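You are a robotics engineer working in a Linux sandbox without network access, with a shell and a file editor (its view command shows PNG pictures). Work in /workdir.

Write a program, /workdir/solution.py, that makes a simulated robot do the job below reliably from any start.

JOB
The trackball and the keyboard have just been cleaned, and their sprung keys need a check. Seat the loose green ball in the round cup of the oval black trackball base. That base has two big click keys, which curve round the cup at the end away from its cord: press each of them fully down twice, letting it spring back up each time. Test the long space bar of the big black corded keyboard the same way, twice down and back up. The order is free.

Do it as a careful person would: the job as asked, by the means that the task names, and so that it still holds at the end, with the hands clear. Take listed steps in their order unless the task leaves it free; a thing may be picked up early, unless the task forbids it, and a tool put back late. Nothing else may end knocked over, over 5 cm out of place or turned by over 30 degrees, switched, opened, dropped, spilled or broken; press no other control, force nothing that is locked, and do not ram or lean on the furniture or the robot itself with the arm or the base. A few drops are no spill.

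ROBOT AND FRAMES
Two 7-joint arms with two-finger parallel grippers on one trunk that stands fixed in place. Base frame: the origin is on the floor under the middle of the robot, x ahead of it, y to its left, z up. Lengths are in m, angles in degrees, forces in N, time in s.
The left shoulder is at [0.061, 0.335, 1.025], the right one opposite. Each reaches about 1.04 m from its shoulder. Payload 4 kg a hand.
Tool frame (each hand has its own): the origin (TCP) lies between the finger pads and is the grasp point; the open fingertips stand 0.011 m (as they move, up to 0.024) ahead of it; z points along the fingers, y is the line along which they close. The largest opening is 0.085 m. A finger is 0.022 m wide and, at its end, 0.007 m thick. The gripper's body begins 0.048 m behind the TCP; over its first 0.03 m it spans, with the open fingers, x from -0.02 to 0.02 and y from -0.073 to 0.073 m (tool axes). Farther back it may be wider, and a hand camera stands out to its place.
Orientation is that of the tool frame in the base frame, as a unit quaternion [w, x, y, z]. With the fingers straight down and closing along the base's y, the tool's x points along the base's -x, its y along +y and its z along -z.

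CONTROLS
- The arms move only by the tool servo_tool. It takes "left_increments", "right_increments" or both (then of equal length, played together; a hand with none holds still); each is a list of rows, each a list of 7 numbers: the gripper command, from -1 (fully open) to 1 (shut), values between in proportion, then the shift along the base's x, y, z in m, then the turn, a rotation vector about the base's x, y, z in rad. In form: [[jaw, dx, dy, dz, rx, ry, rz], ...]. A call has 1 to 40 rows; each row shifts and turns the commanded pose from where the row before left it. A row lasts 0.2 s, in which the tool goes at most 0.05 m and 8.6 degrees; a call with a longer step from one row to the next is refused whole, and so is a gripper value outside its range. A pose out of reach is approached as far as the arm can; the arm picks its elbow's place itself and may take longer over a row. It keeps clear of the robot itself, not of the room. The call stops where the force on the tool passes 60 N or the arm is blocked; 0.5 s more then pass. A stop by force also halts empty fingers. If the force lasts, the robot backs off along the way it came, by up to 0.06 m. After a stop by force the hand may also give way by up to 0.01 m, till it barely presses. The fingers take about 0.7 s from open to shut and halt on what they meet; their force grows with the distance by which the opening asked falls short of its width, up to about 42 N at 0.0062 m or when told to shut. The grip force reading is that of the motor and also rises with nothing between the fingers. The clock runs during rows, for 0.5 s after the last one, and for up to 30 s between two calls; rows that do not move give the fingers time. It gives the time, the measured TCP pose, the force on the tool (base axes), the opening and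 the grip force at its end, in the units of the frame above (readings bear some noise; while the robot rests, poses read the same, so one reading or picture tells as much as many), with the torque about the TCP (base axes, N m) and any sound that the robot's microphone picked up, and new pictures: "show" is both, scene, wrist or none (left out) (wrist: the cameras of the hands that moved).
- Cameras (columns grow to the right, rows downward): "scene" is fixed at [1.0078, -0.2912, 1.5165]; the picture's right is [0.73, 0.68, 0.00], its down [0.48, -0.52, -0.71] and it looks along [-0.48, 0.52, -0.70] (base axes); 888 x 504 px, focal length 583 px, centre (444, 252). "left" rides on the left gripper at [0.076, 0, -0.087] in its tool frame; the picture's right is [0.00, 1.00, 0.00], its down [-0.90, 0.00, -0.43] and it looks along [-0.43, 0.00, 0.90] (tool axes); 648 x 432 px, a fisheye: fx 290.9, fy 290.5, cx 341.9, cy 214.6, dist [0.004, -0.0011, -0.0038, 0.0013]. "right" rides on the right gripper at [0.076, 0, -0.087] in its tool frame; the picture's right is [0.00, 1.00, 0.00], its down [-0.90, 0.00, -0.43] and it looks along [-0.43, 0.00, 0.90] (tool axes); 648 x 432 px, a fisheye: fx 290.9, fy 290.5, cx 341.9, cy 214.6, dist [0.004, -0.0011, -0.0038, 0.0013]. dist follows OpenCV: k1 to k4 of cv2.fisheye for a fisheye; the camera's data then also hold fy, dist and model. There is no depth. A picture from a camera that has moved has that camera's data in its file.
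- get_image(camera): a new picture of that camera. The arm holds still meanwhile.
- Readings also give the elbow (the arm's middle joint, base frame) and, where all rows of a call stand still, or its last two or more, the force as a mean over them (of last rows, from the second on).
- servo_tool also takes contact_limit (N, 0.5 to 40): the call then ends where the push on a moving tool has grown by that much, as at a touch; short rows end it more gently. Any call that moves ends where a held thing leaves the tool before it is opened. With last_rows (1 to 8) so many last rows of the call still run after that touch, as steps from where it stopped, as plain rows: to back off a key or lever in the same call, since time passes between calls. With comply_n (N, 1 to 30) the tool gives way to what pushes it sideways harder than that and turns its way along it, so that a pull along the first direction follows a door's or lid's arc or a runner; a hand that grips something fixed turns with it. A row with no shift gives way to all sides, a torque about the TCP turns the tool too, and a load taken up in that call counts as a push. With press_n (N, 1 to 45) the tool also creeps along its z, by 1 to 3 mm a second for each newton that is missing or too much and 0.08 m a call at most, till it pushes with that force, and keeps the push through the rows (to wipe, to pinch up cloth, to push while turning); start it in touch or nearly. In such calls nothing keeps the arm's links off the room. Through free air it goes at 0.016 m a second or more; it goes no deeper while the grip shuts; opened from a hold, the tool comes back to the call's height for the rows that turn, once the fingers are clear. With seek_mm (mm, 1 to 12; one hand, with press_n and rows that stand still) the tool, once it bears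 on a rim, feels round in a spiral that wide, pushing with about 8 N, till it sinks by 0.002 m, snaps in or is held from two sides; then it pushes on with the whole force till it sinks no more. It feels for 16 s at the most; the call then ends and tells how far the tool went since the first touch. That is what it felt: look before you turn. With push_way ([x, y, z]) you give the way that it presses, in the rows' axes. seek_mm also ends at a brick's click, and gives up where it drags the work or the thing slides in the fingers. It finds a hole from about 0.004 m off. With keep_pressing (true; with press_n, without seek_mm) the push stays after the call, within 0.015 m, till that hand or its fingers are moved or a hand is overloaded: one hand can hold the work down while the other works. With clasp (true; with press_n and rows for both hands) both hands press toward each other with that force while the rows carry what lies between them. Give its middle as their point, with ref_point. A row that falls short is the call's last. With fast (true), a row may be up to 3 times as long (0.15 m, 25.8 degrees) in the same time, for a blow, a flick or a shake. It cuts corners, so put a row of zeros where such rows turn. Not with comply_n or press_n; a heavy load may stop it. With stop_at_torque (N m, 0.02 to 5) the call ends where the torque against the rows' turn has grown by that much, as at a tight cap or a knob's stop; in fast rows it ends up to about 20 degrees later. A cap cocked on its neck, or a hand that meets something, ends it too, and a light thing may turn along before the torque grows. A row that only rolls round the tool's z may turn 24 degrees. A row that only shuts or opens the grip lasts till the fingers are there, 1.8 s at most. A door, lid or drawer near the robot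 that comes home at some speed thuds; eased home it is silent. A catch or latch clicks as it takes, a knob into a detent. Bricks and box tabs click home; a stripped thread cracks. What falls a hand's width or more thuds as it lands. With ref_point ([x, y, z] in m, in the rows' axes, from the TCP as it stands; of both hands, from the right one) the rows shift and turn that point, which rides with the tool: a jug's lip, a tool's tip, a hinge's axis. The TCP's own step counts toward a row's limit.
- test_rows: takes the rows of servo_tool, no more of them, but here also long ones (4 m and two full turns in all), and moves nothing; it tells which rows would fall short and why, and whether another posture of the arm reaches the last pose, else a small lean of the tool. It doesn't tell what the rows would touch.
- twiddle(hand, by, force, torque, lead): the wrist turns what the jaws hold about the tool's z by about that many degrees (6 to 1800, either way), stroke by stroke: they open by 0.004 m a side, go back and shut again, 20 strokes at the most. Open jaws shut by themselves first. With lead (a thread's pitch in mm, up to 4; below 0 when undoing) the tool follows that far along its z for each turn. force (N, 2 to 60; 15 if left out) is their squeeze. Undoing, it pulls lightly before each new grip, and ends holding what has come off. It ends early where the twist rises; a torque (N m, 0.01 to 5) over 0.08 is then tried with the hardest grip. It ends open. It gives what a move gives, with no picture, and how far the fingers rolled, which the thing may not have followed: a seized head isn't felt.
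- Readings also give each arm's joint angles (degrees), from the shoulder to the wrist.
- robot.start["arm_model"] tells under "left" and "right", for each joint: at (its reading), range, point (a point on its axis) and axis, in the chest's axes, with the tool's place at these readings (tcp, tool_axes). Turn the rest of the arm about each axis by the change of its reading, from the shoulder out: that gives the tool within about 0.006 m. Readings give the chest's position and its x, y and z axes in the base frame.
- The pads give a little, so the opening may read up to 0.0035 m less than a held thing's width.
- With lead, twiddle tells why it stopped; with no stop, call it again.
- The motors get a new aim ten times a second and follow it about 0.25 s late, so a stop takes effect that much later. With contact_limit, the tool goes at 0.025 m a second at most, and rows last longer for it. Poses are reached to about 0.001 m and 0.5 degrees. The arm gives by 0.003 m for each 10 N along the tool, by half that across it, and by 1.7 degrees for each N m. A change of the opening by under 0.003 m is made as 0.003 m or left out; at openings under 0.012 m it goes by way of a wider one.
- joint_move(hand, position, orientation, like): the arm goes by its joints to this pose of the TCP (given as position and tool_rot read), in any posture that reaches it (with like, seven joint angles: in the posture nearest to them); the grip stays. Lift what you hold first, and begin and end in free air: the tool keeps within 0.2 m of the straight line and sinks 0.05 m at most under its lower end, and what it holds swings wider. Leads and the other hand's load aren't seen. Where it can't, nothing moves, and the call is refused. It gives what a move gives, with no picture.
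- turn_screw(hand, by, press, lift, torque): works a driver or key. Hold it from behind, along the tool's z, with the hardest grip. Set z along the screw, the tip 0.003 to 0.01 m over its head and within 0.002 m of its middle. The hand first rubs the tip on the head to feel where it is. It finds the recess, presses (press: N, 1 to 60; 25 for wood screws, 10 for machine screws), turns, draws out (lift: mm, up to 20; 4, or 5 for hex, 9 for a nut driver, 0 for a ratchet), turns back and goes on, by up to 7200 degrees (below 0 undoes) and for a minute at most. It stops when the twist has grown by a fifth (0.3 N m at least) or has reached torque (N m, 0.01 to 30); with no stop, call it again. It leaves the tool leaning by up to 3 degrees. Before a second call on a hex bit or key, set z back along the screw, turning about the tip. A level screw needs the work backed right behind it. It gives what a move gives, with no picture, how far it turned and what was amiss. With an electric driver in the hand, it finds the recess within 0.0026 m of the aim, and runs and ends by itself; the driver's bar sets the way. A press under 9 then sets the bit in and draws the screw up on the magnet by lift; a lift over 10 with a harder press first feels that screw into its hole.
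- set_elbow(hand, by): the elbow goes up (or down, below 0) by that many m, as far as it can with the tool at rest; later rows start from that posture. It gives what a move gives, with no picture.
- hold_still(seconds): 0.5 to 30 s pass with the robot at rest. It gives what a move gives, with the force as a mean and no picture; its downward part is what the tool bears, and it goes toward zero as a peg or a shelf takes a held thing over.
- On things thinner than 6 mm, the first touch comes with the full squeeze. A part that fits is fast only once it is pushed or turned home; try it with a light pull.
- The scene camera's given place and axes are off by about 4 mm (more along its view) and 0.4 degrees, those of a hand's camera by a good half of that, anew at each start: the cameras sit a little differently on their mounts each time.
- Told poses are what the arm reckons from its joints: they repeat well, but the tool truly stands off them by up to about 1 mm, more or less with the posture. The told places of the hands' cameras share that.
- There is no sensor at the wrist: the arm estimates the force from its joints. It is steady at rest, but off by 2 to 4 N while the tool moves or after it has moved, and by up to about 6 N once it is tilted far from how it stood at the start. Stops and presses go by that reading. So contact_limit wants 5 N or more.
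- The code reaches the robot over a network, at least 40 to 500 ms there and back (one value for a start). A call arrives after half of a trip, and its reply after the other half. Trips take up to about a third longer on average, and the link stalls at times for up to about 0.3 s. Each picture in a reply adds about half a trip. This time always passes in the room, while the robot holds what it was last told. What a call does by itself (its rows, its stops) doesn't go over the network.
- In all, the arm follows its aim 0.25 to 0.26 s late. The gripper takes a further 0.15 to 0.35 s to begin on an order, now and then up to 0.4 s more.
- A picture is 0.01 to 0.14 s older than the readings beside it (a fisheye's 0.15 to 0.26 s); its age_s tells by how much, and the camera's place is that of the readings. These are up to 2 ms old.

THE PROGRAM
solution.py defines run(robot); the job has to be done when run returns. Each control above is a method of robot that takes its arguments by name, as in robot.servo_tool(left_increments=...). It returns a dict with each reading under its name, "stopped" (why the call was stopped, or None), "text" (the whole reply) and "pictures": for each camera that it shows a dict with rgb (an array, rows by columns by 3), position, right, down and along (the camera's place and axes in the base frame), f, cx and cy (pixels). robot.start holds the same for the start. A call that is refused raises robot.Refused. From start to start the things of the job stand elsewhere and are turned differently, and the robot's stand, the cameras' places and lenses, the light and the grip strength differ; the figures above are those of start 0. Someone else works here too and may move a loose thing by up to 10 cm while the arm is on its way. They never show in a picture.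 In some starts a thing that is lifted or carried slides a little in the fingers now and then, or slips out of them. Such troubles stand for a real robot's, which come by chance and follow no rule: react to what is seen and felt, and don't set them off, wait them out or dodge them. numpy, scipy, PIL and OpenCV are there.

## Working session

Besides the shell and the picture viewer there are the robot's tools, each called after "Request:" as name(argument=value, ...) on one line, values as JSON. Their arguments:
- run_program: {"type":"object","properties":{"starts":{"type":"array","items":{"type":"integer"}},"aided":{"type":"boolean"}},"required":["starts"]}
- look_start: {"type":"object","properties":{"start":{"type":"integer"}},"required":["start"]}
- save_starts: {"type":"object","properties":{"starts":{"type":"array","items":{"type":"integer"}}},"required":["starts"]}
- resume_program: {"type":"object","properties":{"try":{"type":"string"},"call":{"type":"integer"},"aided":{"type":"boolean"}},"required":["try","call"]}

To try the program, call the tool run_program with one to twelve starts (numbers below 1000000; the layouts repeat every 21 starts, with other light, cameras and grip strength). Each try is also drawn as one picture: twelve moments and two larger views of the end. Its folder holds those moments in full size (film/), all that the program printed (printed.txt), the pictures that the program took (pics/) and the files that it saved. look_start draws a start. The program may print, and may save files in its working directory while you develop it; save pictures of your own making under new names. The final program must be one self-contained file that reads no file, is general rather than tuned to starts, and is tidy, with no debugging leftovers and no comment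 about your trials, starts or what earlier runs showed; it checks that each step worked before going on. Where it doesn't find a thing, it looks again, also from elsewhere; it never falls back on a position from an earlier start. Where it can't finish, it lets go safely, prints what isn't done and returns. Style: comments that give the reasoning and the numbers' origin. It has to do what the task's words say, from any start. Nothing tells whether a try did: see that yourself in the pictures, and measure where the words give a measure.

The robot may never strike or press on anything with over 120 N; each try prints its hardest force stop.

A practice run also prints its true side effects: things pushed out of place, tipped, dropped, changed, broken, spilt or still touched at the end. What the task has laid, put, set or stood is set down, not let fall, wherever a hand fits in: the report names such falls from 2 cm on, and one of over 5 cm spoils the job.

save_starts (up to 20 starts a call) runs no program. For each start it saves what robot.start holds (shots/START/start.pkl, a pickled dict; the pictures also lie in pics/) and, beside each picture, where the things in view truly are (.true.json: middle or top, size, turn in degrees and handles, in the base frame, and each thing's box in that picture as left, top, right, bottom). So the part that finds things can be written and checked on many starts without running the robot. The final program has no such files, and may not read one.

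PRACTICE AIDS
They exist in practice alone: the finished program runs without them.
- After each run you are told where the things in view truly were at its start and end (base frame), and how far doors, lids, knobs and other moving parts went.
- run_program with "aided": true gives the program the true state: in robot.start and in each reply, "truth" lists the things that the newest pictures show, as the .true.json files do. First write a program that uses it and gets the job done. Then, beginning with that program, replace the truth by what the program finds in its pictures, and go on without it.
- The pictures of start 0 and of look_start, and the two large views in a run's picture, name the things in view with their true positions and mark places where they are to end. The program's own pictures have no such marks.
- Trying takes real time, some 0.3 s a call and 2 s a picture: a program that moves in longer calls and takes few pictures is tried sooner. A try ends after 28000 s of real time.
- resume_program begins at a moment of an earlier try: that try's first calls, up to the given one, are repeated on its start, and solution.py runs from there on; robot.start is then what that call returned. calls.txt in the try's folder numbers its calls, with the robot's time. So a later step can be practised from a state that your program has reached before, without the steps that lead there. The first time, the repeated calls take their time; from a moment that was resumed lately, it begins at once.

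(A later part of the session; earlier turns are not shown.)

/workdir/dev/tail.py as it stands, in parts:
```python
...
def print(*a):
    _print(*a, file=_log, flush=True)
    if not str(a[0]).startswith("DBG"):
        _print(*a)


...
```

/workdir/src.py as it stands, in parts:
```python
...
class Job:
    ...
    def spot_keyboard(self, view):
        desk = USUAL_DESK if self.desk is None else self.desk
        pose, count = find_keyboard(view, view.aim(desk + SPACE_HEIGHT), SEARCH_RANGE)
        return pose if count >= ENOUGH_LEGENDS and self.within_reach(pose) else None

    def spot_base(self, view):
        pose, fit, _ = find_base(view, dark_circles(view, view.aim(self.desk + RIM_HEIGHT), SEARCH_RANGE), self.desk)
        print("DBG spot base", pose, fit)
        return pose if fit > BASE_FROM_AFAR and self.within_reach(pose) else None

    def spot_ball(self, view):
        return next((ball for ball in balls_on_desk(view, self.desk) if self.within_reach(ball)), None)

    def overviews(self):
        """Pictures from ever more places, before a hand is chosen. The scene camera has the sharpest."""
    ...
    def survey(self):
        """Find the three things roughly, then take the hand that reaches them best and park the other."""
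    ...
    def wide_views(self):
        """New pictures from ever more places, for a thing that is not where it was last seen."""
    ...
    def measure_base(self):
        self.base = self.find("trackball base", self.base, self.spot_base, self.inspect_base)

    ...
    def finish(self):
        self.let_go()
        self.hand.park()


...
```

```bash
cd /workdir; ls; wc -l src.py; cat src.py
```

```text
dev
mk.sh
pics
runs
shots
solution.py
src.py
start0
938 src.py
"""Seat the trackball's ball and press its two click keys and the keyboard's space bar twice each.

Order: space bar, click keys, ball. The keyboard comes first because its lettering calibrates the hand
camera and touching the bar gives the desk's height; the ball comes last so that nothing disturbs it.
Lengths are in m and angles in rad. A pose is (x, y, z, yaw) in the base frame.
"""
import itertools

import cv2
import numpy as np
from scipy import ndimage
from scipy.optimize import least_squares, minimize
from scipy.spatial import cKDTree
from scipy.spatial.transform import Rotation

UP = np.array([0.0, 0.0, 1.0])

# The robot, from its data sheet.
CAMERA_MOUNT = np.array([0.076, 0.0, -0.087])  # hand camera in the tool frame
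FINGERS_IN_CAMERA = np.array([0.0, -0.43, 0.9])  # the tool's z in that camera's axes (right, down, along)
SHUT_TIP = np.array([0.0, 0.0, 0.024])         # the end of the shut fingers in the tool frame
FINGER_HALF_WIDTH, FINGER_THICKNESS = 0.011, 0.007
OPEN, SHUT, FULL_OPENING = -1.0, 1.0, 0.085
MAX_ROWS = 40                                  # of one call
TOUCH = 5.0                                    # N; just clear of the force reading's 2 to 4 N error in motion

# The things, by their measured dimensions. Heights count from the surface they stand on.
BALL_RADIUS = 0.0275
# Keyboard frame: origin in the middle of the space bar's top, x along the bar, y toward the back rows.
KEY_PITCH = 0.019
KEY_SLOPE = 0.056                              # the key tops rise by 3.2 degrees toward the back
LEGEND_SHIFT = 0.0014                          # the lettering sits this far behind a key's middle
SPACE_HEIGHT, SPACE_TRAVEL = 0.029, 0.004
KEYBOARD_LOW, KEYBOARD_HIGH = np.array([-0.135, -0.018]), np.array([0.303, 0.116])  # corners of the case
# Trackball frame: origin on the desk under the cup, x toward the cord.
CUP_RADIUS, RIM_HEIGHT, CUP_FLOOR = 0.029, 0.036, 0.011
RING_RADIUS, RING_HEIGHT = 0.0357, 0.031       # the seam between the cup's ring and the domed shell
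OVAL_AXES, OVAL_SHIFT, OVAL_HEIGHT = (0.092, 0.064), 0.011, 0.014  # the shell's outer edge

USUAL_DESK = 0.75        # only the level on which the first search begins; the true one is measured
SEARCH_RANGE = 0.9       # round the middle of a picture; about an arm's reach
HOVER = 0.049            # over a key between strokes; a row may be 0.05 m long
HELD = np.array([0.0, 0.0, 0.008])  # the ball's middle in the tool frame: the pads reach 1 cm past it
TRAVEL_HEIGHT = 0.11     # of the TCP over the desk between steps: the fingertips pass well over all three things


class Failed(Exception):
    """A step that could not be done or confirmed."""


# ---------------------------------------------------------------------------------------------- geometry

def wrap(angle):
    return (angle + np.pi) % (2 * np.pi) - np.pi


def heading(angle):
    return np.array([np.cos(angle), np.sin(angle), 0.0])


def placed(points, pose):
    """Points of a thing's own frame, in the base frame."""
    return np.asarray(points, float) @ Rotation.from_euler("z", pose[3]).as_matrix().T + pose[:3]


def seen_from(pose, points):
    """Points of the base frame, in a thing's own frame."""
    return (np.asarray(points, float) - pose[:3]) @ Rotation.from_euler("z", pose[3]).as_matrix()


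def peaks(score, spacing, least):
    """Rows and columns of the local maxima above `least`, best first."""
    rows, cols = np.nonzero((score == ndimage.maximum_filter(score, spacing)) & (score > least))
    order = np.argsort(-score[rows, cols])
    return rows[order], cols[order]


class View:
    """One picture with its camera's geometry (pinhole or OpenCV fisheye).

    `error` is the camera's mounting error in its own axes: a shift, then a rotation vector.
    """

    def __init__(self, picture, error=np.zeros(6)):
        self.picture = picture
        self.rgb = np.asarray(picture["rgb"], np.float32)
        self.focal = np.array([picture["f"], picture.get("fy", picture["f"])], float)
        self.centre = np.array([picture["cx"], picture["cy"]], float)
        self.dist = picture["dist"] if picture.get("model") == "fisheye" else None
        self.correct(error)

    def correct(self, error):
        told = np.array([self.picture[k] for k in ("right", "down", "along")], float)
        self.position = np.array(self.picture["position"], float) + error[:3] @ told
        self.axes = Rotation.from_rotvec(error[3:]).as_matrix().T @ told

    def _stretch(self, angle):
        return 1 + sum(k * angle ** (2 * i + 2) for i, k in enumerate(self.dist))

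    def project(self, points):
        local = (np.asarray(points, float) - self.position) @ self.axes.T
        side, depth = local[..., :2], local[..., 2:]
        if self.dist is None:
            return self.centre + self.focal * side / np.maximum(depth, 1e-3)
        radius = np.linalg.norm(side, axis=-1, keepdims=True) + 1e-12
        angle = np.arctan2(radius, depth)
        return self.centre + self.focal * side / radius * angle * self._stretch(angle)

    def rays(self, pixels):
        side = (np.asarray(pixels, float) - self.centre) / self.focal
        radius = np.linalg.norm(side, axis=-1, keepdims=True) + 1e-12
        if self.dist is None:
            angle = np.arctan(radius)
        else:
            angle = radius / self._stretch(radius / self._stretch(radius))
        return np.concatenate([side / radius * np.sin(angle), np.cos(angle)], -1) @ self.axes

    def at_height(self, points, z):
        """Where the sight lines through these points pass the height z."""
        way = np.asarray(points, float) - self.position
        return self.position + way * (z - self.position[2]) / way[..., 2:]

    def aim(self, z):
        """Where the middle of the picture lies at the height z."""
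        return self.at_height(self.position + self.axes[2], z)

    def from_above(self, middle, half, cell):
        """The picture as a map of the level square round `middle`: colours, places, and what is in view."""
        x, y = np.meshgrid(*[np.arange(-half, half, cell)] * 2)
        places = np.asarray(middle, float) + np.stack([x, y, np.zeros_like(x)], -1)
        pixels = self.project(places).astype(np.float32)
        flat = cv2.remap(self.rgb, pixels[..., 0], pixels[..., 1], cv2.INTER_LINEAR,
                         borderMode=cv2.BORDER_REPLICATE)
        return flat, places, np.all((pixels > 3) & (pixels < np.array(self.rgb.shape[1::-1]) - 4), axis=-1)


# ------------------------------------------------------------------------------------ finding the keyboard

def legend_layout():
    """The lettering of a full-size ANSI keyboard (every key but the blank space bar) in its own frame."""
    def keys(first, count, step=1.0):
        return [first + step * i for i in range(count)]
    # Row -> middles of its keys, in key widths from the left edge; the space bar's is at 6.875.
    rows = {0: keys(0.625, 3, 1.25) + keys(10.625, 4, 1.25) + keys(15.75, 3) + [19.5, 21],
            0.5: [22],
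            1: [1.125] + keys(2.75, 10) + [13.625, 16.75] + keys(19, 3),
            2: [0.875] + keys(2.25, 11) + [13.875] + keys(19, 3),
            2.5: [22],
            3: [0.75] + keys(2, 12) + [14.25] + keys(15.75, 3) + keys(19, 3),
            4: keys(0.5, 13) + [14] + keys(15.75, 3) + keys(19, 4),
            5.25: [0.5] + keys(2.5, 4) + keys(7, 4) + keys(11.5, 4) + keys(15.75, 3)}
    return np.array([[(x - 6.875) * KEY_PITCH, y * KEY_PITCH + LEGEND_SHIFT, y * KEY_PITCH * KEY_SLOPE]
                     for y, xs in rows.items() for x in xs])


LEGENDS = legend_layout()
# Of the 103 legends. A laptop's keys, which lack the number pad and lie otherwise, match about half.
ENOUGH_LEGENDS = 76


def legend_spots(view, middle, half, cell):
    """White marks of a letter's size (about 6 mm) on a dark ground, as points on the level of `middle`."""
    flat, places, seen = view.from_above(middle, half, cell)
    white = flat.min(axis=2)
    mark, around = (cv2.GaussianBlur(white, (0, 0), size / cell) for size in (0.0028, 0.007))
    ground = ndimage.minimum_filter(mark, int(KEY_PITCH / cell))
    rows, cols = peaks((mark - around) * (seen & (mark > 1.6 * ground)), int(0.012 / cell) | 1, 4)
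    return places[rows[:1500], cols[:1500]]


def fit_legends(view, spots, pose):
    """Pull the layout onto the spots. Gives the pose, the legends that found a spot, and their spots."""
    tree, level = cKDTree(spots[:, :2]), spots[0, 2]
    for tolerance in (0.007, 0.005, 0.004, 0.004):  # under half a key, so no legend takes its neighbour's
        gaps, nearest = tree.query(view.at_height(placed(LEGENDS, pose), level)[:, :2])
        legends, matches = LEGENDS[gaps < tolerance], spots[nearest[gaps < tolerance]]
        if len(legends) < 10:
            break
        pose = least_squares(lambda p: 1000 * (view.at_height(placed(legends, p), level) - matches).ravel(),
                             pose, loss="soft_l1", x_scale=0.01).x
    return pose, legends, matches


def find_keyboard(view, middle, half):
    """The pose at which most legends match, searched round `middle`, and how many do."""
    best, most = None, 0
    spots = legend_spots(view, middle, half, 0.002)
    if len(spots) < 30:
        return best, most
    # Along the rows the spots repeat at 1, 2 and 3 pitches. The repeat's direction gives the yaw, and
    # its length, against the true pitch, how far the keys lie above or below the level of the map.
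    pairs = cKDTree(spots).query_pairs(3.9 * KEY_PITCH, output_type="ndarray")
    gaps = (spots[pairs[:, 0]] - spots[pairs[:, 1]])[:, :2]
    tree = cKDTree(np.vstack([gaps, -gaps]))
    pitch, yaw = np.meshgrid(KEY_PITCH * np.exp(np.arange(-0.25, 0.25, 0.01)), np.radians(np.arange(0, 180, 0.5)))
    step = pitch[..., None] * np.stack([np.cos(yaw), np.sin(yaw)], -1)
    votes = sum(tree.query_ball_point(k * step, 0.002, return_length=True) for k in (1, 2, 3))
    votes = ndimage.gaussian_filter(votes.astype(float), 1.5, mode=("wrap", "nearest"))
    for repeat in list(zip(*peaks(votes, 9, 15)))[:6]:
        z = view.position[2] + (middle[2] - view.position[2]) * KEY_PITCH / pitch[repeat]
        for turn in (yaw[repeat], yaw[repeat] - np.pi):
            # Each pairing of a spot with a legend votes for a place of the space bar, in 3 mm cells.
            origins = view.at_height(spots, z)[:, None] - placed(LEGENDS, np.array([0, 0, 0, turn]))
            origins = origins.reshape(-1, 3)[:, :2]
            corner = origins.min(axis=0)
            cells = ((origins - corner) / 0.003).astype(int)
            counts = np.zeros(cells.max(axis=0) + 1, np.float32)
            np.add.at(counts, tuple(cells.T), 1)
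            for cell in list(zip(*peaks(cv2.GaussianBlur(counts, (0, 0), 1), 5, 1)))[:3]:
                guess = np.array([*(corner + 0.003 * (np.array(cell) + 0.5)), z - LEGENDS[:, 2].mean(), turn])
                pose, legends, _ = fit_legends(view, spots, guess)
                if len(legends) > most:
                    best, most = pose, len(legends)
    # A fit that is off by whole keys along the rows still matches two thirds, so try those shifts too.
    for shift in (-2, -1, 1, 2) if most else ():
        guess = np.array([*placed([shift * KEY_PITCH, 0, 0], best), best[3]])
        pose, legends, _ = fit_legends(view, spots, guess)
        if len(legends) > most:
            best, most = pose, len(legends)
    return best, most


def calibrate(views, pose):
    """The keyboard's pose and the hand camera's mounting error, from views with the hand turned differently.

    The error turns with the hand and the keyboard does not, which tells the two apart. Both are None
    if a view doesn't show the lettering at about this pose.
    """
    sightings = []
    for view in views:
        spots = legend_spots(view, placed(LEGENDS.mean(axis=0), pose), 0.26, 0.0006)
        _, legends, matches = fit_legends(view, spots, pose)
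        if len(legends) < 30:
            return None, None
        sightings.append((view, legends, view.project(matches)))
    expected = np.array([0.0025] * 3 + [0.005] * 3)  # the size of the error that the data sheet gives

    def misfit(x):
        pixels = []
        for view, legends, seen in sightings:
            view.correct(x[4:])
            pixels.append((view.project(placed(legends, x[:4])) - seen).ravel())
        return np.concatenate(pixels + [3 * x[4:] / expected])
    x = least_squares(misfit, np.concatenate([pose, np.zeros(6)]), loss="soft_l1", x_scale=0.01).x
    return x[:4], x[4:]


def keyboard_still_at(view, pose):
    """Whether the part of the lettering that this view shows fits the pose as well as it fits anywhere."""
    middle = placed(LEGENDS.mean(axis=0), pose)
    spots = legend_spots(view, middle, 0.35, 0.002)
    if len(spots) < 30:
        return False
    fitted, legends, _ = fit_legends(view, spots, pose)
    print("DBG still", fitted - pose, len(legends), find_keyboard(view, middle, 0.35)[1])
    return (np.linalg.norm(fitted[:2] - pose[:2]) < 0.004  # of the 6 mm that the fingers may be off
            and len(legends) >= max(30, 0.9 * find_keyboard(view, middle, 0.35)[1]))


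# ---------------------------------------------------------------------------------------- finding the ball

def greenness(rgb):
    """How far green exceeds red and blue, as a share of itself, so that the light level drops out."""
    smooth = cv2.GaussianBlur(rgb, (0, 0), 0.8)
    return (smooth[..., 1] - np.maximum(smooth[..., 0], smooth[..., 2])) / (smooth[..., 1] + 15)


def green_outlines(view):
    """The outlines of the green patches, each cut halfway between its own colour and its ground's."""
    green = greenness(view.rgb)
    seeds, _ = ndimage.label(green > 0.115)  # the ball's green is about 0.2; grey under a colour cast, below 0.1
    for label, box in enumerate(ndimage.find_objects(seeds), 1):
        box = tuple(slice(max(s.start - 8, 0), s.stop + 8) for s in box)
        seed, near = seeds[box] == label, green[box]
        if seed.sum() < 40 or np.percentile(near[seed], 75) < 0.14:
            continue
        patches, _ = ndimage.label(near > (np.median(near[seed]) + np.median(near[~seed])) / 2)
        patch = (patches == 1 + np.argmax(np.bincount(patches[seed], minlength=2)[1:])).astype(np.uint8)
        for outline in cv2.findContours(patch, cv2.RETR_EXTERNAL, cv2.CHAIN_APPROX_NONE)[0]:
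            yield outline[:, 0] + [box[1].start, box[0].start]


def find_balls(view):
    """Round green patches as (the ball's middle, judged by its size; share of the circle seen), roundest first."""
    found, pixel = [], 1 / view.focal[0]
    for outline in green_outlines(view):
        # The sight lines round a ball form a cone. Fingers and highlights bite into the outline, so of
        # many cones through three lines take the one that has most lines on it and few outside it.
        rays = view.rays(outline)
< truncated lines 300-658 >
...Failed(f"the {name} was not found within reach")

    # ---- exact places, from close by

    def inspect_keyboard(self, rough):
        """The keyboard's pose from three views, which also calibrate the hand's camera."""
        hand = self.hand
        # From 0.27 m over its middle the whole keyboard is in the picture, so no fit can be off by a key.
        middle = placed(LEGENDS.mean(axis=0), rough)
        first = hand.look_at(middle, 0.27, rough[3] + np.pi / 2)
        pose, count = find_keyboard(first, middle, 0.5)
        print("DBG kb", pose, count)
        if count < ENOUGH_LEGENDS:
            return None
        # Two more over the letters, half a turn apart; the hand ends in the one that twists its wrist less.
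        letters = placed([0, 1.5 * KEY_PITCH, 0], pose)
        rolls = sorted((pose[3], pose[3] + np.pi), key=lambda r: -abs(wrap(r - hand.bearing(letters))))
        pose, error = calibrate([first] + [hand.look_at(letters, 0.21, roll) for roll in rolls], pose)
        if pose is not None:
            hand.camera_error, self.desk = error, pose[2] - SPACE_HEIGHT
            print("DBG cal", pose, error)
        return pose

    def base_at(self, view, cups):
        """The base's pose, if this close view shows its outline and its keys' seams round one of these places."""
        pose, fit, seams = find_base(view, cups, self.desk)
        print("DBG base", pose, fit, seams)
        return pose if fit > BASE_FROM_CLOSE and seams > SEAMS_FROM_CLOSE else None

    def base_near(self, view, rough):
        return self.base_at(view, dark_circles(view, np.array([*rough[:2], self.desk + RIM_HEIGHT]), 0.2))

    def cup_views(self, rough):
        """Close pictures of the base. A slanting view shows the dome's edges best; glare may hide them from one side."""
        cup = np.array([*rough[:2], self.desk + RIM_HEIGHT])
        for distance, turn in ((0.22, 0), (0.28, 0.5)):
            yield self.hand.look_at(cup, distance, self.hand.bearing(cup) + turn, least=15)

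    def inspect_base(self, rough):
        poses = (self.base_near(view, rough) for view in self.cup_views(rough))
        return next((pose for pose in poses if pose is not None), None)

    def inspect_ball(self, rough):
        return self.spot_ball(self.hand.look_at(rough, 0.24))

    def measure_base(self):
        self.base = self.find("trackball base", self.base, self.spot_base, self.inspect_base)

    # ---- the keys

    def press(self, top):
        """One stroke on the key that the shut fingers meet with the TCP at about `top`, right below it.

        Gives how far below `top` it ended, or None unless the key clicked and then stopped the finger.
        """
        hand = self.hand
        hand.go(top + 0.012 * UP, speed=0.05, within=0.002)  # twice the doubt about the key's height
        # A click key's travel is hardly more than the arm's 1 mm of unsteadiness, so it chatters under a
        # finger that bounces or lingers: creep down, then leave at once with the longest row there is.
        down, lift, still = ([0, 0, z, 0, 0, 0] for z in (-0.0008, HOVER, 0))
        reply = hand.play([down] * (MAX_ROWS - 3) + [lift, still, still], contact_limit=TOUCH, last_rows=3)
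        print("DBG press", reply["stopped"], reply.get("heard"), "a touch" in reply["text"], round(1000 * (top[2] + HOVER - hand.position[2]), 1))
        if "click" in reply.get("heard", "") and "a touch" in reply["text"]:
            return top[2] + HOVER - hand.position[2]
        return None

    def press_twice(self, aims):
        """Two good strokes, going on to the next aim after a miss. Gives the depth of the last.

        A key clicks anew only after it has come back up, so the second click also proves its spring.
        """
        strokes_done = 0
        for top in aims:
            while (depth := self.press(top)) is not None:
                strokes_done += 1
                if strokes_done == 2:
                    return depth
        raise Failed(f"only {strokes_done} of the 2 strokes could be confirmed")

    def space_bar_aims(self):
        """Each time anew: measure the keyboard, bring the shut fingers over the bar, give the TCP's place on it."""
        hand = self.hand
        for along in (0, 0.015, -0.015):  # near the middle, where the long bar doesn't tilt
            hand.grip(OPEN)
            self.keyboard = self.find("keyboard", self.keyboard, self.spot_keyboard, self.inspect_keyboard)
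            hand.grip(SHUT)
            # The last view left the fingers closing across the bar, where they are 14 mm thick. Set 3 mm toward
            # its free front edge, they may be 6 mm off before they graze the next row of keys.
            top, lean = hand.pose_for(placed([along, -0.003, 0], self.keyboard), SHUT_TIP, hand.roll)
            hand.go(top + HOVER * UP, lean=lean)
            # Should it have been moved meanwhile, the stroke would meet other keys: look once more.
            if keyboard_still_at(hand.view(), self.keyboard):
                yield top

    def test_space_bar(self):
        too_high = self.press_twice(self.space_bar_aims()) - SPACE_TRAVEL
        # Views from above can't tell a low keyboard from a low camera, but the touch does.
        self.desk -= too_high
        self.hand.camera_error[:3] += too_high * FINGERS_IN_CAMERA
        print("DBG desk", self.desk)

    def click_key_aims(self, side):
        """The same for the click key on that side (1 or -1) of the base's long axis."""
        hand = self.hand
        for share in (0.5, 0.65, 0.4):
            self.measure_base()
            hand.grip(SHUT)
            # Each key spans 90 to 180 degrees from the cord; it is some 35 mm wide at 140, and with the
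            # fingertips' middle on the key's, their corners stay 6 mm from the ring and from the edge.
            spot = placed(shell_point(side * np.radians(140), share), self.base)
            roll = hand.bearing(spot)
            top, lean = hand.pose_for(spot, SHUT_TIP, roll, least=15)
            top += FINGER_HALF_WIDTH * np.sin(np.linalg.norm(lean)) * UP  # leaning fingers land on their edge
            hand.go(top + HOVER * UP, roll, lean)
            yield top

    def test_click_key(self, side):
        self.press_twice(self.click_key_aims(side))

    # ---- the ball

    def seat(self):
        """Where the ball's middle is when it sits in the cup."""
        return np.array([*self.base[:2], self.desk + CUP_FLOOR + BALL_RADIUS])

    def holding(self):
        # The pads give, so the opening reads up to 3.5 mm under the ball's width.
        return self.hand.jaw == SHUT and abs(self.hand.width - 2 * BALL_RADIUS) < 0.005

    def room(self, points):
        """The level distance from each point to the trackball base or the keyboard."""
        x, y, _ = seen_from(self.base, points).T
        room = np.hypot(x, y) - oval_radius(np.arctan2(y, x))
        if self.keyboard is not None:
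            local = seen_from(self.keyboard, points)[:, :2]
            room = np.minimum(room, np.linalg.norm(local - np.clip(local, KEYBOARD_LOW, KEYBOARD_HIGH), axis=1))
        return room

    def grasp_roll(self):
        """The roll that leaves the open fingers most room beside the ball; past 4 cm, the least twisted."""
        bearing = self.hand.bearing(self.ball)

        def merit(roll):
            finger = (FULL_OPENING / 2 + FINGER_THICKNESS) * heading(roll + np.pi / 2)
            return min(self.room([self.ball + finger, self.ball - finger]).min(), 0.04) - 0.005 * abs(roll - bearing)
        return max(bearing + np.radians(np.arange(-90, 91, 5)), key=merit)

    def pick_ball(self):
        """Take the ball from above. False if the fingers don't hold it."""
        hand = self.hand
        hand.grip(OPEN)
        seen = None
        # The ball may be moved or still roll, so the hand goes down only after two pictures agree.
        for _ in range(12):
            self.ball = self.find("ball", self.ball, self.spot_ball, self.inspect_ball) if seen is None else seen
            roll = self.grasp_roll()
            place, lean = hand.pose_for(self.ball, HELD, roll)
            hand.go(place + 2 * BALL_RADIUS * UP, roll, lean)  # the fingertips are 2 cm over the ball
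            seen = self.spot_ball(hand.view())
            print("DBG ball", self.ball, seen)
            if seen is not None and np.linalg.norm(seen - self.ball) < 0.003:
                break
        else:
            raise Failed("the ball does not come to rest")
        self.ball = seen
        place, lean = hand.pose_for(self.ball, HELD, roll)
        if hand.glide(place, roll, lean, speed=0.025, contact_limit=TOUCH + 2) and hand.position[2] > place[2] + 0.003:
            return False
        hand.grip(SHUT)
        return self.holding()

    def route(self):
        """The corners of the ball's shortest way to the cup that leads round the keyboard, not over its keys."""
        if self.keyboard is None:
            return []
        (left, front), (right, back) = KEYBOARD_LOW - 0.045, KEYBOARD_HIGH + 0.045  # the ball's radius and a margin
        ring = placed([[left, front, 0], [right, front, 0], [right, back, 0], [left, back, 0]], self.keyboard)
        ways = [[]] + [[ring[(first + turn * i) % 4] for i in range(count)]
                       for first in range(4) for turn in (1, -1) for count in (1, 2, 3)]

        def cost(way):
            points = seen_from(self.keyboard, [self.ball, *way, self.seat()])[:, :2]
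            track = np.concatenate([np.linspace(a, b, 50) for a, b in zip(points, points[1:])])
            over_keys = np.all((track > KEYBOARD_LOW - 0.02) & (track < KEYBOARD_HIGH + 0.02), axis=1).sum()
            return over_keys + np.linalg.norm(np.diff(points, axis=0), axis=1).sum()
        return min(ways, key=cost)

    def carry_to(self, point, height, roll=None, speed=0.08, least=0):
        """Bring the held ball over a point, its underside that high over the desk. False if it is lost."""
        goal = np.array([*point[:2], self.desk + BALL_RADIUS + height])
        roll = self.hand.bearing(goal) if roll is None else roll
        place, lean = self.hand.pose_for(goal, HELD, roll, least)
        stopped = self.hand.glide(place, roll, lean, speed)
        return not stopped and self.holding()

    def carry_ball(self):
        """Carry the ball over the cup, low enough that a slip does no harm. False if it is lost."""
        low = self.ball[2] - BALL_RADIUS - self.desk + 0.02  # passes over the 11 mm wrist rest
        high = RIM_HEIGHT + 0.012
        corners = [self.ball] + self.route()
        back = (corners[-1] - self.seat()) * [1, 1, 0]
        beside = self.seat() + back * min(1, 0.12 / np.linalg.norm(back))  # just clear of the base's shell
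        # The base is loose too. From 0.1 m short of it, leaning by 30 degrees, the camera sees it past the ball.
        lookout = self.seat() - 0.1 * heading(self.hand.bearing(self.seat()))
        if not (self.carry_to(self.ball, low, self.hand.roll, speed=0.04)
                and all(self.carry_to(point, low) for point in corners[1:] + [beside])
                and self.carry_to(beside, high) and self.carry_to(lookout, high, least=30)):
            return False
        pose = self.base_near(self.hand.view(), self.base)
        if pose is None or np.linalg.norm(pose[:2] - self.base[:2]) > 0.008:
            self.measure_base()
        return self.carry_to(self.seat(), high)

    def set_down(self, depth):
        """Lower the held ball, by `depth` at most, till it or the fingertips touch; then ease the grip."""
        hand = self.hand
        hand.glide(hand.position - depth * UP, speed=0.01, contact_limit=TOUCH)
        if self.holding():
            print("DBG set down", hand.position)
            hand.go(hand.position + 0.0015 * UP)  # unload the fingers, lest they drag what they stand on
        hand.grip(1 - 2 * (2 * BALL_RADIUS + 0.012) / FULL_OPENING)  # 6 mm a side: they still fence the ball in

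    def lower_ball(self):
        # The cup is too narrow for the fingers. They land on its rim with the ball already 15 mm down
        # in it, and it slides home over the last centimetre.
        hand, roll = self.hand, self.hand.bearing(self.seat())
        place, lean = hand.pose_for(self.seat(), HELD, roll)
        if not hand.glide(place + 0.025 * UP, roll, lean, speed=0.025, contact_limit=TOUCH + 2) and self.holding():
            print("DBG place", place)
            self.set_down(0.028)

    def let_go(self):
        """Leave the hand empty, open and over the things, without letting the ball fall."""
        if self.holding():
            self.set_down(self.hand.position[2] - self.desk)
        self.rise()
        self.hand.grip(OPEN)

    def ball_seated(self):
        """Whether a close picture shows the base, wherever it stands now, with the ball down in its cup."""
        level = self.seat()[2]
        for view in self.cup_views(self.base):
            for middle, _ in find_balls(view):
                ball = view.at_height(middle, level)
                pose = self.base_at(view, [ball]) if abs(middle[2] - level) < 0.025 else None  # by its size
                print("DBG seated", middle - self.seat(), None if pose is None else ball - pose[:3])
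                # The cup leaves the ball 1.5 mm of play; perched anywhere else it would be 2 cm off or more.
                if pose is not None and np.linalg.norm(ball[:2] - pose[:2]) < 0.006:
                    return True
        return False

    def seat_ball(self):
        if self.base is None:
            self.measure_base()
        for _ in range(6):
            if self.pick_ball() and self.carry_ball():
                self.lower_ball()
            else:
                print("DBG lost")
            self.ball = self.hand.position + self.hand.axes @ HELD
            self.ball[2] = self.desk + BALL_RADIUS  # if it got away, the search begins under the hand
            self.let_go()
            if np.linalg.norm(self.ball[:2] - self.base[:2]) < 2 * CUP_RADIUS:  # it may even have slipped into it
                if self.ball_seated():
                    return
                self.measure_base()
        raise Failed("the ball did not end in the cup")

    def finish(self):
        self.let_go()
        self.hand.park()


def run(robot):
    job = Job(robot)
    try:
        job.survey()
    except (Failed, robot.Refused) as trouble:
        print(f"NOT DONE: the whole job: {trouble}")
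        return
    steps = {"space bar pressed twice": job.test_space_bar,
             "left click key pressed twice": lambda: job.test_click_key(1),
             "right click key pressed twice": lambda: job.test_click_key(-1),
             "ball seated": job.seat_ball,
             "hands clear": job.finish}
    for name, step in steps.items():
        try:
            step()
            print(f"done: {name}")
        except (Failed, robot.Refused) as trouble:
            print(f"NOT DONE: {name}: {trouble}")
```

```bash
cd /workdir; sed -n 298,660p src.py
```

```text
            continue
        axis = np.linalg.lstsq(rim, np.ones(len(rim)), rcond=None)[0]
        half = np.arccos(min(1.0, 1 / np.linalg.norm(axis)))
        roundness = len(rim) / (4 * np.sqrt(2) * max(half / pixel, 1))  # a whole circle has 4 sqrt(2) r pixels
        if half > 5 * pixel and roundness > 0.3:
            found.append((view.position + axis / np.linalg.norm(axis) * BALL_RADIUS / np.sin(half), roundness))
    return sorted(found, key=lambda f: -f[1])


def balls_on_desk(view, desk):
    """The middles of the green balls whose size fits one lying on or just over the desk."""
    for middle, roundness in find_balls(view):
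        # The size gives the distance to about 15 % from afar; from close by it shows if the ball lies on something.
        lying = view.at_height(middle, desk + BALL_RADIUS)
        distance = np.linalg.norm(lying - view.position)
        if roundness > 0.6 and np.linalg.norm(middle - lying) < max(0.05, 0.15 * distance):
            yield middle if distance < 0.3 and middle[2] > lying[2] + 0.008 else lying


# ------------------------------------------------------------------------------- finding the trackball base

def oval_radius(angle):
    """The distance from the cup's axis to the shell's edge in that direction."""
    c, s = np.cos(angle) / OVAL_AXES[0], np.sin(angle) / OVAL_AXES[1]
    k, q = OVAL_SHIFT / OVAL_AXES[0], c * c + s * s
    return (k * c + np.sqrt(k * k * c * c + q * (1 - k * k))) / q


def shell_point(angle, share):
    """A point of the domed shell, `share` of the way from the ring to the edge."""
    radius = RING_RADIUS + share * (oval_radius(angle) - RING_RADIUS)
    z = RING_HEIGHT - (RING_HEIGHT - OVAL_HEIGHT) * share ** 1.7  # the power follows the dome's profile
    return np.stack(np.broadcast_arrays(radius * np.cos(angle), radius * np.sin(angle), z), -1)


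def strokes(line):
    return np.stack([line[:-1], line[1:]], 1)


AROUND = np.linspace(0, 2 * np.pi, 61)
RIM = strokes(np.array([CUP_RADIUS * heading(a) + RIM_HEIGHT * UP for a in AROUND]))
RING, OVAL = strokes(shell_point(AROUND, 0.0)), strokes(shell_point(AROUND, 1.0))
# Three seams bound the two click keys: one to each side of the cup, one at the end away from the cord.
SEAMS = np.concatenate([strokes(shell_point(a, np.linspace(0.08, 0.95, 21))) for a in np.radians([90, 180, 270])])
BASE_LINES = np.concatenate([RIM, RING, OVAL, OVAL, SEAMS])  # the oval twice: other things are round too
# Least fits. A line that is seen all along scores about 0.65, and half of the black outline is lost in shade.
# From afar clutter scores nearly as well, so such a find only tells where to look; the seams then decide.
BASE_FROM_AFAR, BASE_FROM_CLOSE, SEAMS_FROM_CLOSE = 0.22, 0.15, 0.35
SHELL = shell_point(*np.meshgrid(AROUND[::2], [0.2, 0.45, 0.7])).reshape(-1, 3)


def edge_field(rgb):
    """Edge directions as doubled angles (two channels), whatever the edges' contrast: the base is black on dark."""
    smooth = cv2.GaussianBlur(np.log(rgb + 20), (0, 0), 0.8)
    gx, gy = (cv2.Sobel(smooth, cv2.CV_32F, *order) for order in ((1, 0), (0, 1)))
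    parts = np.stack([gx * gx - gy * gy, 2 * gx * gy, gx * gx + gy * gy], -1).sum(axis=2)
    parts = cv2.GaussianBlur(parts, (0, 0), 1.0)
    field = parts[..., :2] / (parts[..., 2:] + np.percentile(parts[..., 2], 60) + 1e-9)  # grain stays weak
    return field - cv2.GaussianBlur(field, (0, 0), 8)  # so that a striped patch doesn't count as a line


def sample(image, pixels):
    return ndimage.map_coordinates(image, [pixels[..., 1], pixels[..., 0]], order=1)


def line_support(view, field, lines):
    """Toward 1 where the picture has edges along these strokes, about 0 on plain or mottled ground."""
    ends = view.project(lines)
    middle, way = ends.mean(axis=1), ends[:, 1] - ends[:, 0]
    twice = 2 * np.arctan2(way[:, 1], way[:, 0])
    return -np.mean(sample(field[..., 0], middle) * np.cos(twice) + sample(field[..., 1], middle) * np.sin(twice))


def dark_circles(view, middle, half):
    """The places round `middle`, on its level, that look most like the empty cup's rim."""
    cell = 0.002
    flat, places, seen = view.from_above(middle, half, cell)
    field = edge_field(flat) * seen[..., None]
    y, x = np.mgrid[-22:23, -22:23] * cell
    band, twice = np.exp(-0.5 * ((np.hypot(x, y) - CUP_RADIUS) / cell) ** 2), 2 * np.arctan2(y, x)
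    circles = sum(cv2.filter2D(field[..., k], -1, band * wave(twice) / band.sum())
                  for k, wave in enumerate((np.cos, np.sin)))
    black = ((flat.max(axis=2) < 130) & (greenness(flat) < 0.1)).astype(np.float32)
    rows, cols = peaks(circles * (cv2.blur(black, (int(2 * RING_RADIUS / cell),) * 2) > 0.85), 9, 0.05)
    return places[rows[:25], cols[:25]]


def find_base(view, cups, desk):
    """The pose at which the base fits best with its cup near one of these places, how well it does there,
    and how well the seams of its keys do by themselves."""
    field, tone = edge_field(view.rgb), np.log(cv2.GaussianBlur(view.rgb.max(axis=2), (0, 0), 0.8) + 20)

    def fit(x):
        pose = np.insert(x, 2, desk)
        shell = sample(tone, view.project(placed(SHELL, pose)))
        patchy = np.mean(np.abs(shell - np.median(shell)) > 0.45)  # more than the shading of a plain dome
        return line_support(view, field, placed(BASE_LINES, pose)) - patchy

    def refine(guess):
        simplex = guess + np.vstack([np.zeros(3), np.diag([0.002, 0.002, 0.06])])
        return minimize(lambda x: -fit(x), guess, method="Nelder-Mead",
                        options={"initial_simplex": simplex, "xatol": 2e-4, "fatol": 1e-3}).x

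    # The base is nearly the same either way round, so the best yaw of each half turn stays in the running.
    guesses = [max((np.array([*cup[:2], yaw]) for yaw in half), key=fit)
               for cup in cups for half in np.radians(np.arange(0, 360, 4)).reshape(2, -1)]
    if not guesses:
        return None, 0.0, 0.0
    best = max(map(refine, sorted(guesses, key=fit)[-8:]), key=fit)
    pose = np.insert(best, 2, desk)
    return pose, fit(best), line_support(view, field, placed(SEAMS, pose))


# ------------------------------------------------------------------------------------------------ the hands

def tool_axes(roll, lean):
    """The tool's orientation. Upright, its camera side faces the compass angle `roll`; then the fingers
    swing toward the level vector `lean` by that vector's length."""
    upright = Rotation.from_euler("z", roll).as_matrix() @ np.diag([1.0, -1.0, -1.0])
    return Rotation.from_rotvec(np.cross(lean, UP)).as_matrix() @ upright


class Hand:
    def __init__(self, robot, side):
        self.robot, self.side = robot, side
        self.jaw, self.camera_error = OPEN, np.zeros(6)
        model = robot.start["arm_model"][side]
        shoulder, elbow, wrist = (np.array(model["point"][joint]) for joint in (1, 3, 5))
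        self.shoulder = robot.start["chest position"] + shoulder @ np.array(robot.start["chest axes"])
        self.length = np.linalg.norm(model["tcp"] - wrist)
        # 95 % of the stretched arm leaves the elbow bent by over 30 degrees, where the arm still steers well.
        self.reach = 0.95 * (np.linalg.norm(elbow - shoulder) + np.linalg.norm(wrist - elbow))
        self.senses = np.sign(np.array(model["axis"])[:, 2])  # the way in which an upright joint turns
        self.read(robot.start)

    def read(self, reply):
        w, x, y, z = reply[self.side + "_tool_rot"]
        self.axes = Rotation.from_quat([x, y, z, w]).as_matrix()
        self.position = np.array(reply[self.side + "_position"], float)
        self.width = reply[self.side + "_width"]
        outward = self.axes[:, 2] * [1, 1, 0]
        self.lean = outward / max(np.linalg.norm(outward), 1e-9) * np.arccos(np.clip(-self.axes[2, 2], -1, 1))
        camera_side = Rotation.from_rotvec(np.cross(UP, self.lean)).apply(self.axes[:, 0])
        # The roll is kept unwrapped. Joint 7 is at zero with the camera facing away from the shoulder, so
        # rolls within 150 degrees of that, and all turns between them, stay inside its 175 degrees.
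        rough = self.bearing(self.position) + self.senses[6] * np.radians(reply[self.side + "_joint angles"][6])
        self.roll = rough + wrap(np.arctan2(camera_side[1], camera_side[0]) - rough)

    def bearing(self, point):
        return np.arctan2(point[1] - self.shoulder[1], point[0] - self.shoulder[0])

    def roll_near(self, point, wanted):
        """The roll nearest to the compass angle `wanted` that joint 7 allows at that point."""
        return self.bearing(point) + np.clip(wrap(wanted - self.bearing(point)), *np.radians([-150, 150]))

    def reaches(self, point):
        """Whether the fingers get there from above, leaning by 55 degrees at most."""
        lean = np.radians(55) * heading(self.bearing(point))
        return np.linalg.norm(point - self.length * tool_axes(0, lean)[:, 2] - self.shoulder) < self.reach

    def pose_for(self, point, offset, roll, least=0):
        """The TCP's place and the lean that bring the tool's point `offset` to `point`.

        The tool leans outward by `least` degrees, or by as much more as the wrist needs to stay in reach.
        """
        for angle in np.radians(np.arange(least, 56)):  # farther over, the gripper's body would meet the desk
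            lean = angle * heading(self.bearing(point))
            axes = tool_axes(roll, lean)
            place = point - axes @ offset
            if np.linalg.norm(place - self.length * axes[:, 2] - self.shoulder) < self.reach:
                return place, lean
        raise Failed(f"{np.round(point, 2)} is out of the {self.side} hand's reach")

    def play(self, steps, **options):
        """Run rows of (shift, turn) with the present grip."""
        rows = [[float(v) for v in (self.jaw, *step)] for step in steps]
        reply = self.robot.servo_tool(**{self.side + "_increments": rows}, **options)
        self.read(reply)
        return reply

    def glide(self, place, roll=None, lean=None, speed=0.2, **options):
        """Go straight to a pose, at 40 degrees a second at most. Gives the reason if the robot stopped."""
        turn = 0.0 if roll is None else roll - self.roll
        swing = np.zeros(3) if lean is None else lean - self.lean
        shift = place - self.position
        count = 1 + int(max(np.linalg.norm(shift) / (0.2 * speed), np.degrees(abs(turn) + np.linalg.norm(swing)) / 8))
        path = [tool_axes(self.roll + turn * s, self.lean + swing * s) for s in np.linspace(0, 1, count + 1)]
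        steps = [[*shift / count, *Rotation.from_matrix(b @ a.T).as_rotvec()] for a, b in zip(path, path[1:])]
        for first in range(0, count, MAX_ROWS):
            stopped = self.play(steps[first:first + MAX_ROWS], **options)["stopped"]
            if stopped:
                return stopped
        return None

    def go(self, place, roll=None, lean=None, speed=0.2, within=0.004):
        """Go to a pose through free air and make sure of having arrived."""
        for _ in range(3):
            stopped = self.glide(place, roll, lean, speed)
            if stopped:
                raise Failed(f"the {self.side} hand was {stopped}")
            if np.linalg.norm(self.position - place) < within:
                return
        if np.linalg.norm(self.position - place) > within + 0.001:  # poses are reached to about 1 mm
            raise Failed(f"the {self.side} hand fell short of {np.round(place, 3)}")

    def untwist(self):
        """Put the elbow up and the rolling joints near zero. From other postures they run into their stops."""
        bearing = self.bearing(self.position)
        x, y, z, w = Rotation.from_matrix(tool_axes(bearing, np.zeros(3))).as_quat().tolist()
        plain = [float(self.senses[0] * np.degrees(bearing)), 30, 0, 90, 0, 60, 0]
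        try:
            self.read(self.robot.joint_move(hand=self.side, position=self.position.tolist(),
                                            orientation=[w, x, y, z], like=plain))
        except self.robot.Refused as trouble:
            print(f"the {self.side} arm keeps its posture: {trouble}")

    def rise_to(self, z):
        if self.position[2] < z - 0.01:
            self.go(np.array([*self.position[:2], z]), within=0.02)

    def grip(self, jaw):
        if jaw != self.jaw:
            self.jaw = jaw
            self.play([np.zeros(6)] * 2)

    def view(self):
        # The picture is up to 0.26 s older than the pose told with it, so the arm has to be at rest by then.
        self.read(self.robot.hold_still(seconds=0.5))
        return View(self.robot.get_image(camera=self.side)["pictures"][self.side], self.camera_error)

    def look_at(self, point, distance, roll=None, least=0):
        """A picture of the point from that distance, on a sight line that passes clear of the fingers."""
        roll = self.bearing(point) if roll is None else self.roll_near(point, roll)
        # The camera looks 25 degrees toward the fingers and sees their tips at 35; 17 is in the open.
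        sight = np.array([-np.sin(np.radians(17)), 0, np.cos(np.radians(17))])
        place, lean = self.pose_for(point, CAMERA_MOUNT + distance * sight, roll, least)
        self.go(place, roll, lean, within=0.02)
        return self.view()

    def park(self):
        """Draw back to beside the own shoulder, high up: out of the other hand's way and the camera's view."""
        place = self.shoulder + [0.25, 0.15 * np.sign(self.shoulder[1]), 0.1]
        twist = np.clip(self.roll - self.bearing(self.position), *np.radians([-120, 120]))
        self.go(place, self.bearing(place) + twist, np.zeros(3), within=0.03)

    def sweep(self):
        """Pictures of the surroundings, taken at shoulder height from the half of the reach next to the robot."""
        self.rise_to(self.shoulder[2] + 0.05)
        self.untwist()
        for angle in np.radians([0, -45, 35]) * np.sign(self.shoulder[1]):
            for radius, lean in ((0.42, 15), (0.5, 45)):
                place = self.shoulder + radius * heading(angle) + 0.05 * UP
                self.go(place, angle, np.radians(lean) * heading(angle), within=0.03)
                yield self.view()


# -------------------------------------------------------------------------------------------------- the job

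class Job:
    def __init__(self, robot):
        self.robot = robot
        self.hands = [Hand(robot, side) for side in ("left", "right")]
        self.hand = None                                # the one that does the work
        self.desk = None                                # its height
        self.keyboard = self.base = self.ball = None    # two poses and a point, as last seen

    def scene(self):
        return View(self.robot.get_image(camera="scene")["pictures"]["scene"])

    def rise(self):
        self.hand.rise_to(self.desk + TRAVEL_HEIGHT)

    # ---- rough places, from afar

    def within_reach(self, point):
        return any(np.linalg.norm(point[:3] - hand.shoulder) < hand.reach + hand.length for hand in self.hands)

    def spot_keyboard(self, view):
        desk = USUAL_DESK if self.desk is None else self.desk
        pose, count = find_keyboard(view, view.aim(desk + SPACE_HEIGHT), SEARCH_RANGE)
        return pose if count >= ENOUGH_LEGENDS and self.within_reach(pose) else None

    def spot_base(self, view):
        pose, fit, _ = find_base(view, dark_circles(view, view.aim(self.desk + RIM_HEIGHT), SEARCH_RANGE), self.desk)
        print("DBG spot base", pose, fit)
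        return pose if fit > BASE_FROM_AFAR and self.within_reach(pose) else None

    def spot_ball(self, view):
        return next((ball for ball in balls_on_desk(view, self.desk) if self.within_reach(ball)), None)

    def overviews(self):
        """Pictures from ever more places, before a hand is chosen. The scene camera has the sharpest."""
        for camera in ("scene", "left", "right"):
            yield View(self.robot.start["pictures"][camera])
        for hand in self.hands:
            hand.park()
        yield self.scene()
        for hand in self.hands:
            yield from hand.sweep()
            hand.park()

    def survey(self):
        """Find the three things roughly, then take the hand that reaches them best and park the other."""
        views = []
        for view in self.overviews():
            views.append(view)
            if self.keyboard is None:
                self.keyboard = self.spot_keyboard(view)
            if self.keyboard is not None:
                self.desk = self.keyboard[2] - SPACE_HEIGHT
                self.spot_trackball(views)
                if self.base is not None and self.ball is not None:
                    break
        if self.keyboard is None:  # then the ball's size has to tell the desk's height
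            balls = [(np.linalg.norm(middle - view.position), middle[2] - BALL_RADIUS) for view in views
                     for middle, roundness in find_balls(view) if roundness > 0.75 and self.within_reach(middle)]
            if not balls:
                raise Failed("neither the keyboard nor the ball was found")
            self.desk = min(balls)[1]
            self.spot_trackball(views)
        things = np.array([thing[:3] for thing in (self.keyboard, self.base, self.ball) if thing is not None])
        self.hand, spare = sorted(self.hands, key=lambda h: np.linalg.norm(things - h.shoulder, axis=1).max())
        spare.park()
        self.hand.untwist()
        print("DBG survey", self.keyboard, self.base, self.ball)

    def spot_trackball(self, views):
        """Look for what is still missing of base and ball in these views, and take them off the list."""
        while views:
            view = views.pop(0)
            self.base = self.spot_base(view) if self.base is None else self.base
            self.ball = self.spot_ball(view) if self.ball is None else self.ball

    def wide_views(self):
        """New pictures from ever more places, for a thing that is not where it was last seen."""
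        self.hand.rise_to(self.desk + 2 * TRAVEL_HEIGHT)
        yield self.scene()
        yield self.hand.view()
        self.hand.park()
        yield self.scene()
        yield from self.hand.sweep()

    def find(self, name, last_seen, spot, inspect):
        """What `inspect` measures from close by: where the thing was last seen, else wherever `spot` sees it."""
        for rough in itertools.chain([last_seen], map(spot, self.wide_views())):
            if rough is not None and self.hand.reaches(rough[:3]):
                self.rise()
                found = inspect(rough)
                if found is not None:
                    return found
        raise Failed(f"the {name} was not found within reach")

    # ---- exact places, from close by

    def inspect_keyboard(self, rough):
        """The keyboard's pose from three views, which also calibrate the hand's camera."""
        hand = self.hand
        # From 0.27 m over its middle the whole keyboard is in the picture, so no fit can be off by a key.
        middle = placed(LEGENDS.mean(axis=0), rough)
        first = hand.look_at(middle, 0.27, rough[3] + np.pi / 2)
        pose, count = find_keyboard(first, middle, 0.5)
        print("DBG kb", pose, count)
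        if count < ENOUGH_LEGENDS:
```

```bash
cd /workdir; cat mk.sh; cat dev/tail.py; ls dev; cat dev/rep.py
```

```text
cat /workdir/src.py /workdir/dev/tail.py > /workdir/solution.py


# ---- development wrapper
_run, _log, _print = run, open("log.txt", "w"), print
np.set_printoptions(precision=4, suppress=True, linewidth=200)


def print(*a):
    _print(*a, file=_log, flush=True)
    if not str(a[0]).startswith("DBG"):
        _print(*a)


class _Spy:
    def __init__(self, robot):
        self._r, self.n, self.pics = robot, 0, []

    def __getattr__(self, name):
        f = getattr(self._r, name)
        if name in ("start", "Refused"):
            return f

        def call(**kw):
            r = f(**kw)
            self.n += 1
            side = kw.get("hand") or ("left" if "left_increments" in kw else "right" if "right_increments" in kw else None)
            if side:
                print("DBG", self.n, name[:5], r["time_s"], side[0], np.array(r[side + "_position"]), r[side + "_width"], r[side + "_force"],
                      np.round(r[side + "_joint angles"]).astype(int), (r["stopped"] or "")[:110], r.get("heard", ""))
            elif name != "hold_still" or r.get("heard"):
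                print("DBG", self.n, name, kw, r.get("time_s"), r.get("heard", ""))
            for c, p in (r.get("pictures") or {}).items():
                self.pics.append((self.n, c, p))
            if "truth" in r:
                for t in r["truth"]:
                    if "ball" in t["name"] and "base" not in t["name"]:
                        if name != "hold_still":
                            print("DBG    truth ball", t.get("centre"))
                    if abs(t.get("now", 0)) > 1e-4:
                        print("DBG    truth", t["name"], t["now"])
            return r
        return call


def run(robot):
    import pickle
    spy = _Spy(robot)
    try:
        _run(spy)
    finally:
        pickle.dump(spy.pics, open("pics.pkl", "wb"))
a.png
b.png
balldata.py
base.py
base2.py
ex.sh
exp1.py
exp2.py
exp_head.py
exps.py
held.py
m0.png
m12.png
m18.png
m6.png
mont.py
p_ball.py
p_base.py
p_head.py
p_kb.py
rep.py
summ.py
t1.py
t10.py
t11.py
t12.py
t2.py
t3.py
t4.py
t5.py
t6.py
t7.py
t8.py
t9.py
tail.py
vis.py
import sys,re,glob,os
for d in sorted(glob.glob(f'/workdir/runs/{sys.argv[1]}_start*'),key=lambda p:int(p.split('start')[-1])):
    print('==',os.path.basename(d))
    last=None
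    for l in open(d+'/log.txt'):
        l=l.rstrip()
        if 'truth ball' in l:
            if 'None' not in l:
                last=l.split('ball')[1]
            continue
        if re.match(r'DBG \d+ ',l):
            if re.search(r'stopped|thud|left the',l) and 'changed by as much' not in l: print(l[:220])
            continue
        if re.match(sys.argv[2] if len(sys.argv)>2 else '.',l[4:]) or not l.startswith('DBG'): print(l[4:160] if l.startswith('DBG') else l)
```

```bash
cd /workdir; cat > dev/exp3.py <<'EOF'


# ---- experiment: run every search path
def run(robot):
    job = Job(robot)
    n = 0
    for view in job.overviews():
        n += 1
        job.desk = 0.764
        kb = job.spot_keyboard(view)
        print("EXP overview", n, None if kb is None else kb, job.spot_base(view), job.spot_ball(view))
    job.desk = None
    robot_start = robot.start
    job.survey()
    for view in job.wide_views():
        n += 1
        print("EXP wide", n, job.spot_keyboard(view), job.spot_base(view), job.spot_ball(view))
    job.measure_base()
    print("EXP base", job.base)
    job.finish()
EOF
cat src.py dev/exp3.py dev/tail.py > solution.py
```

```text
(no output)
```

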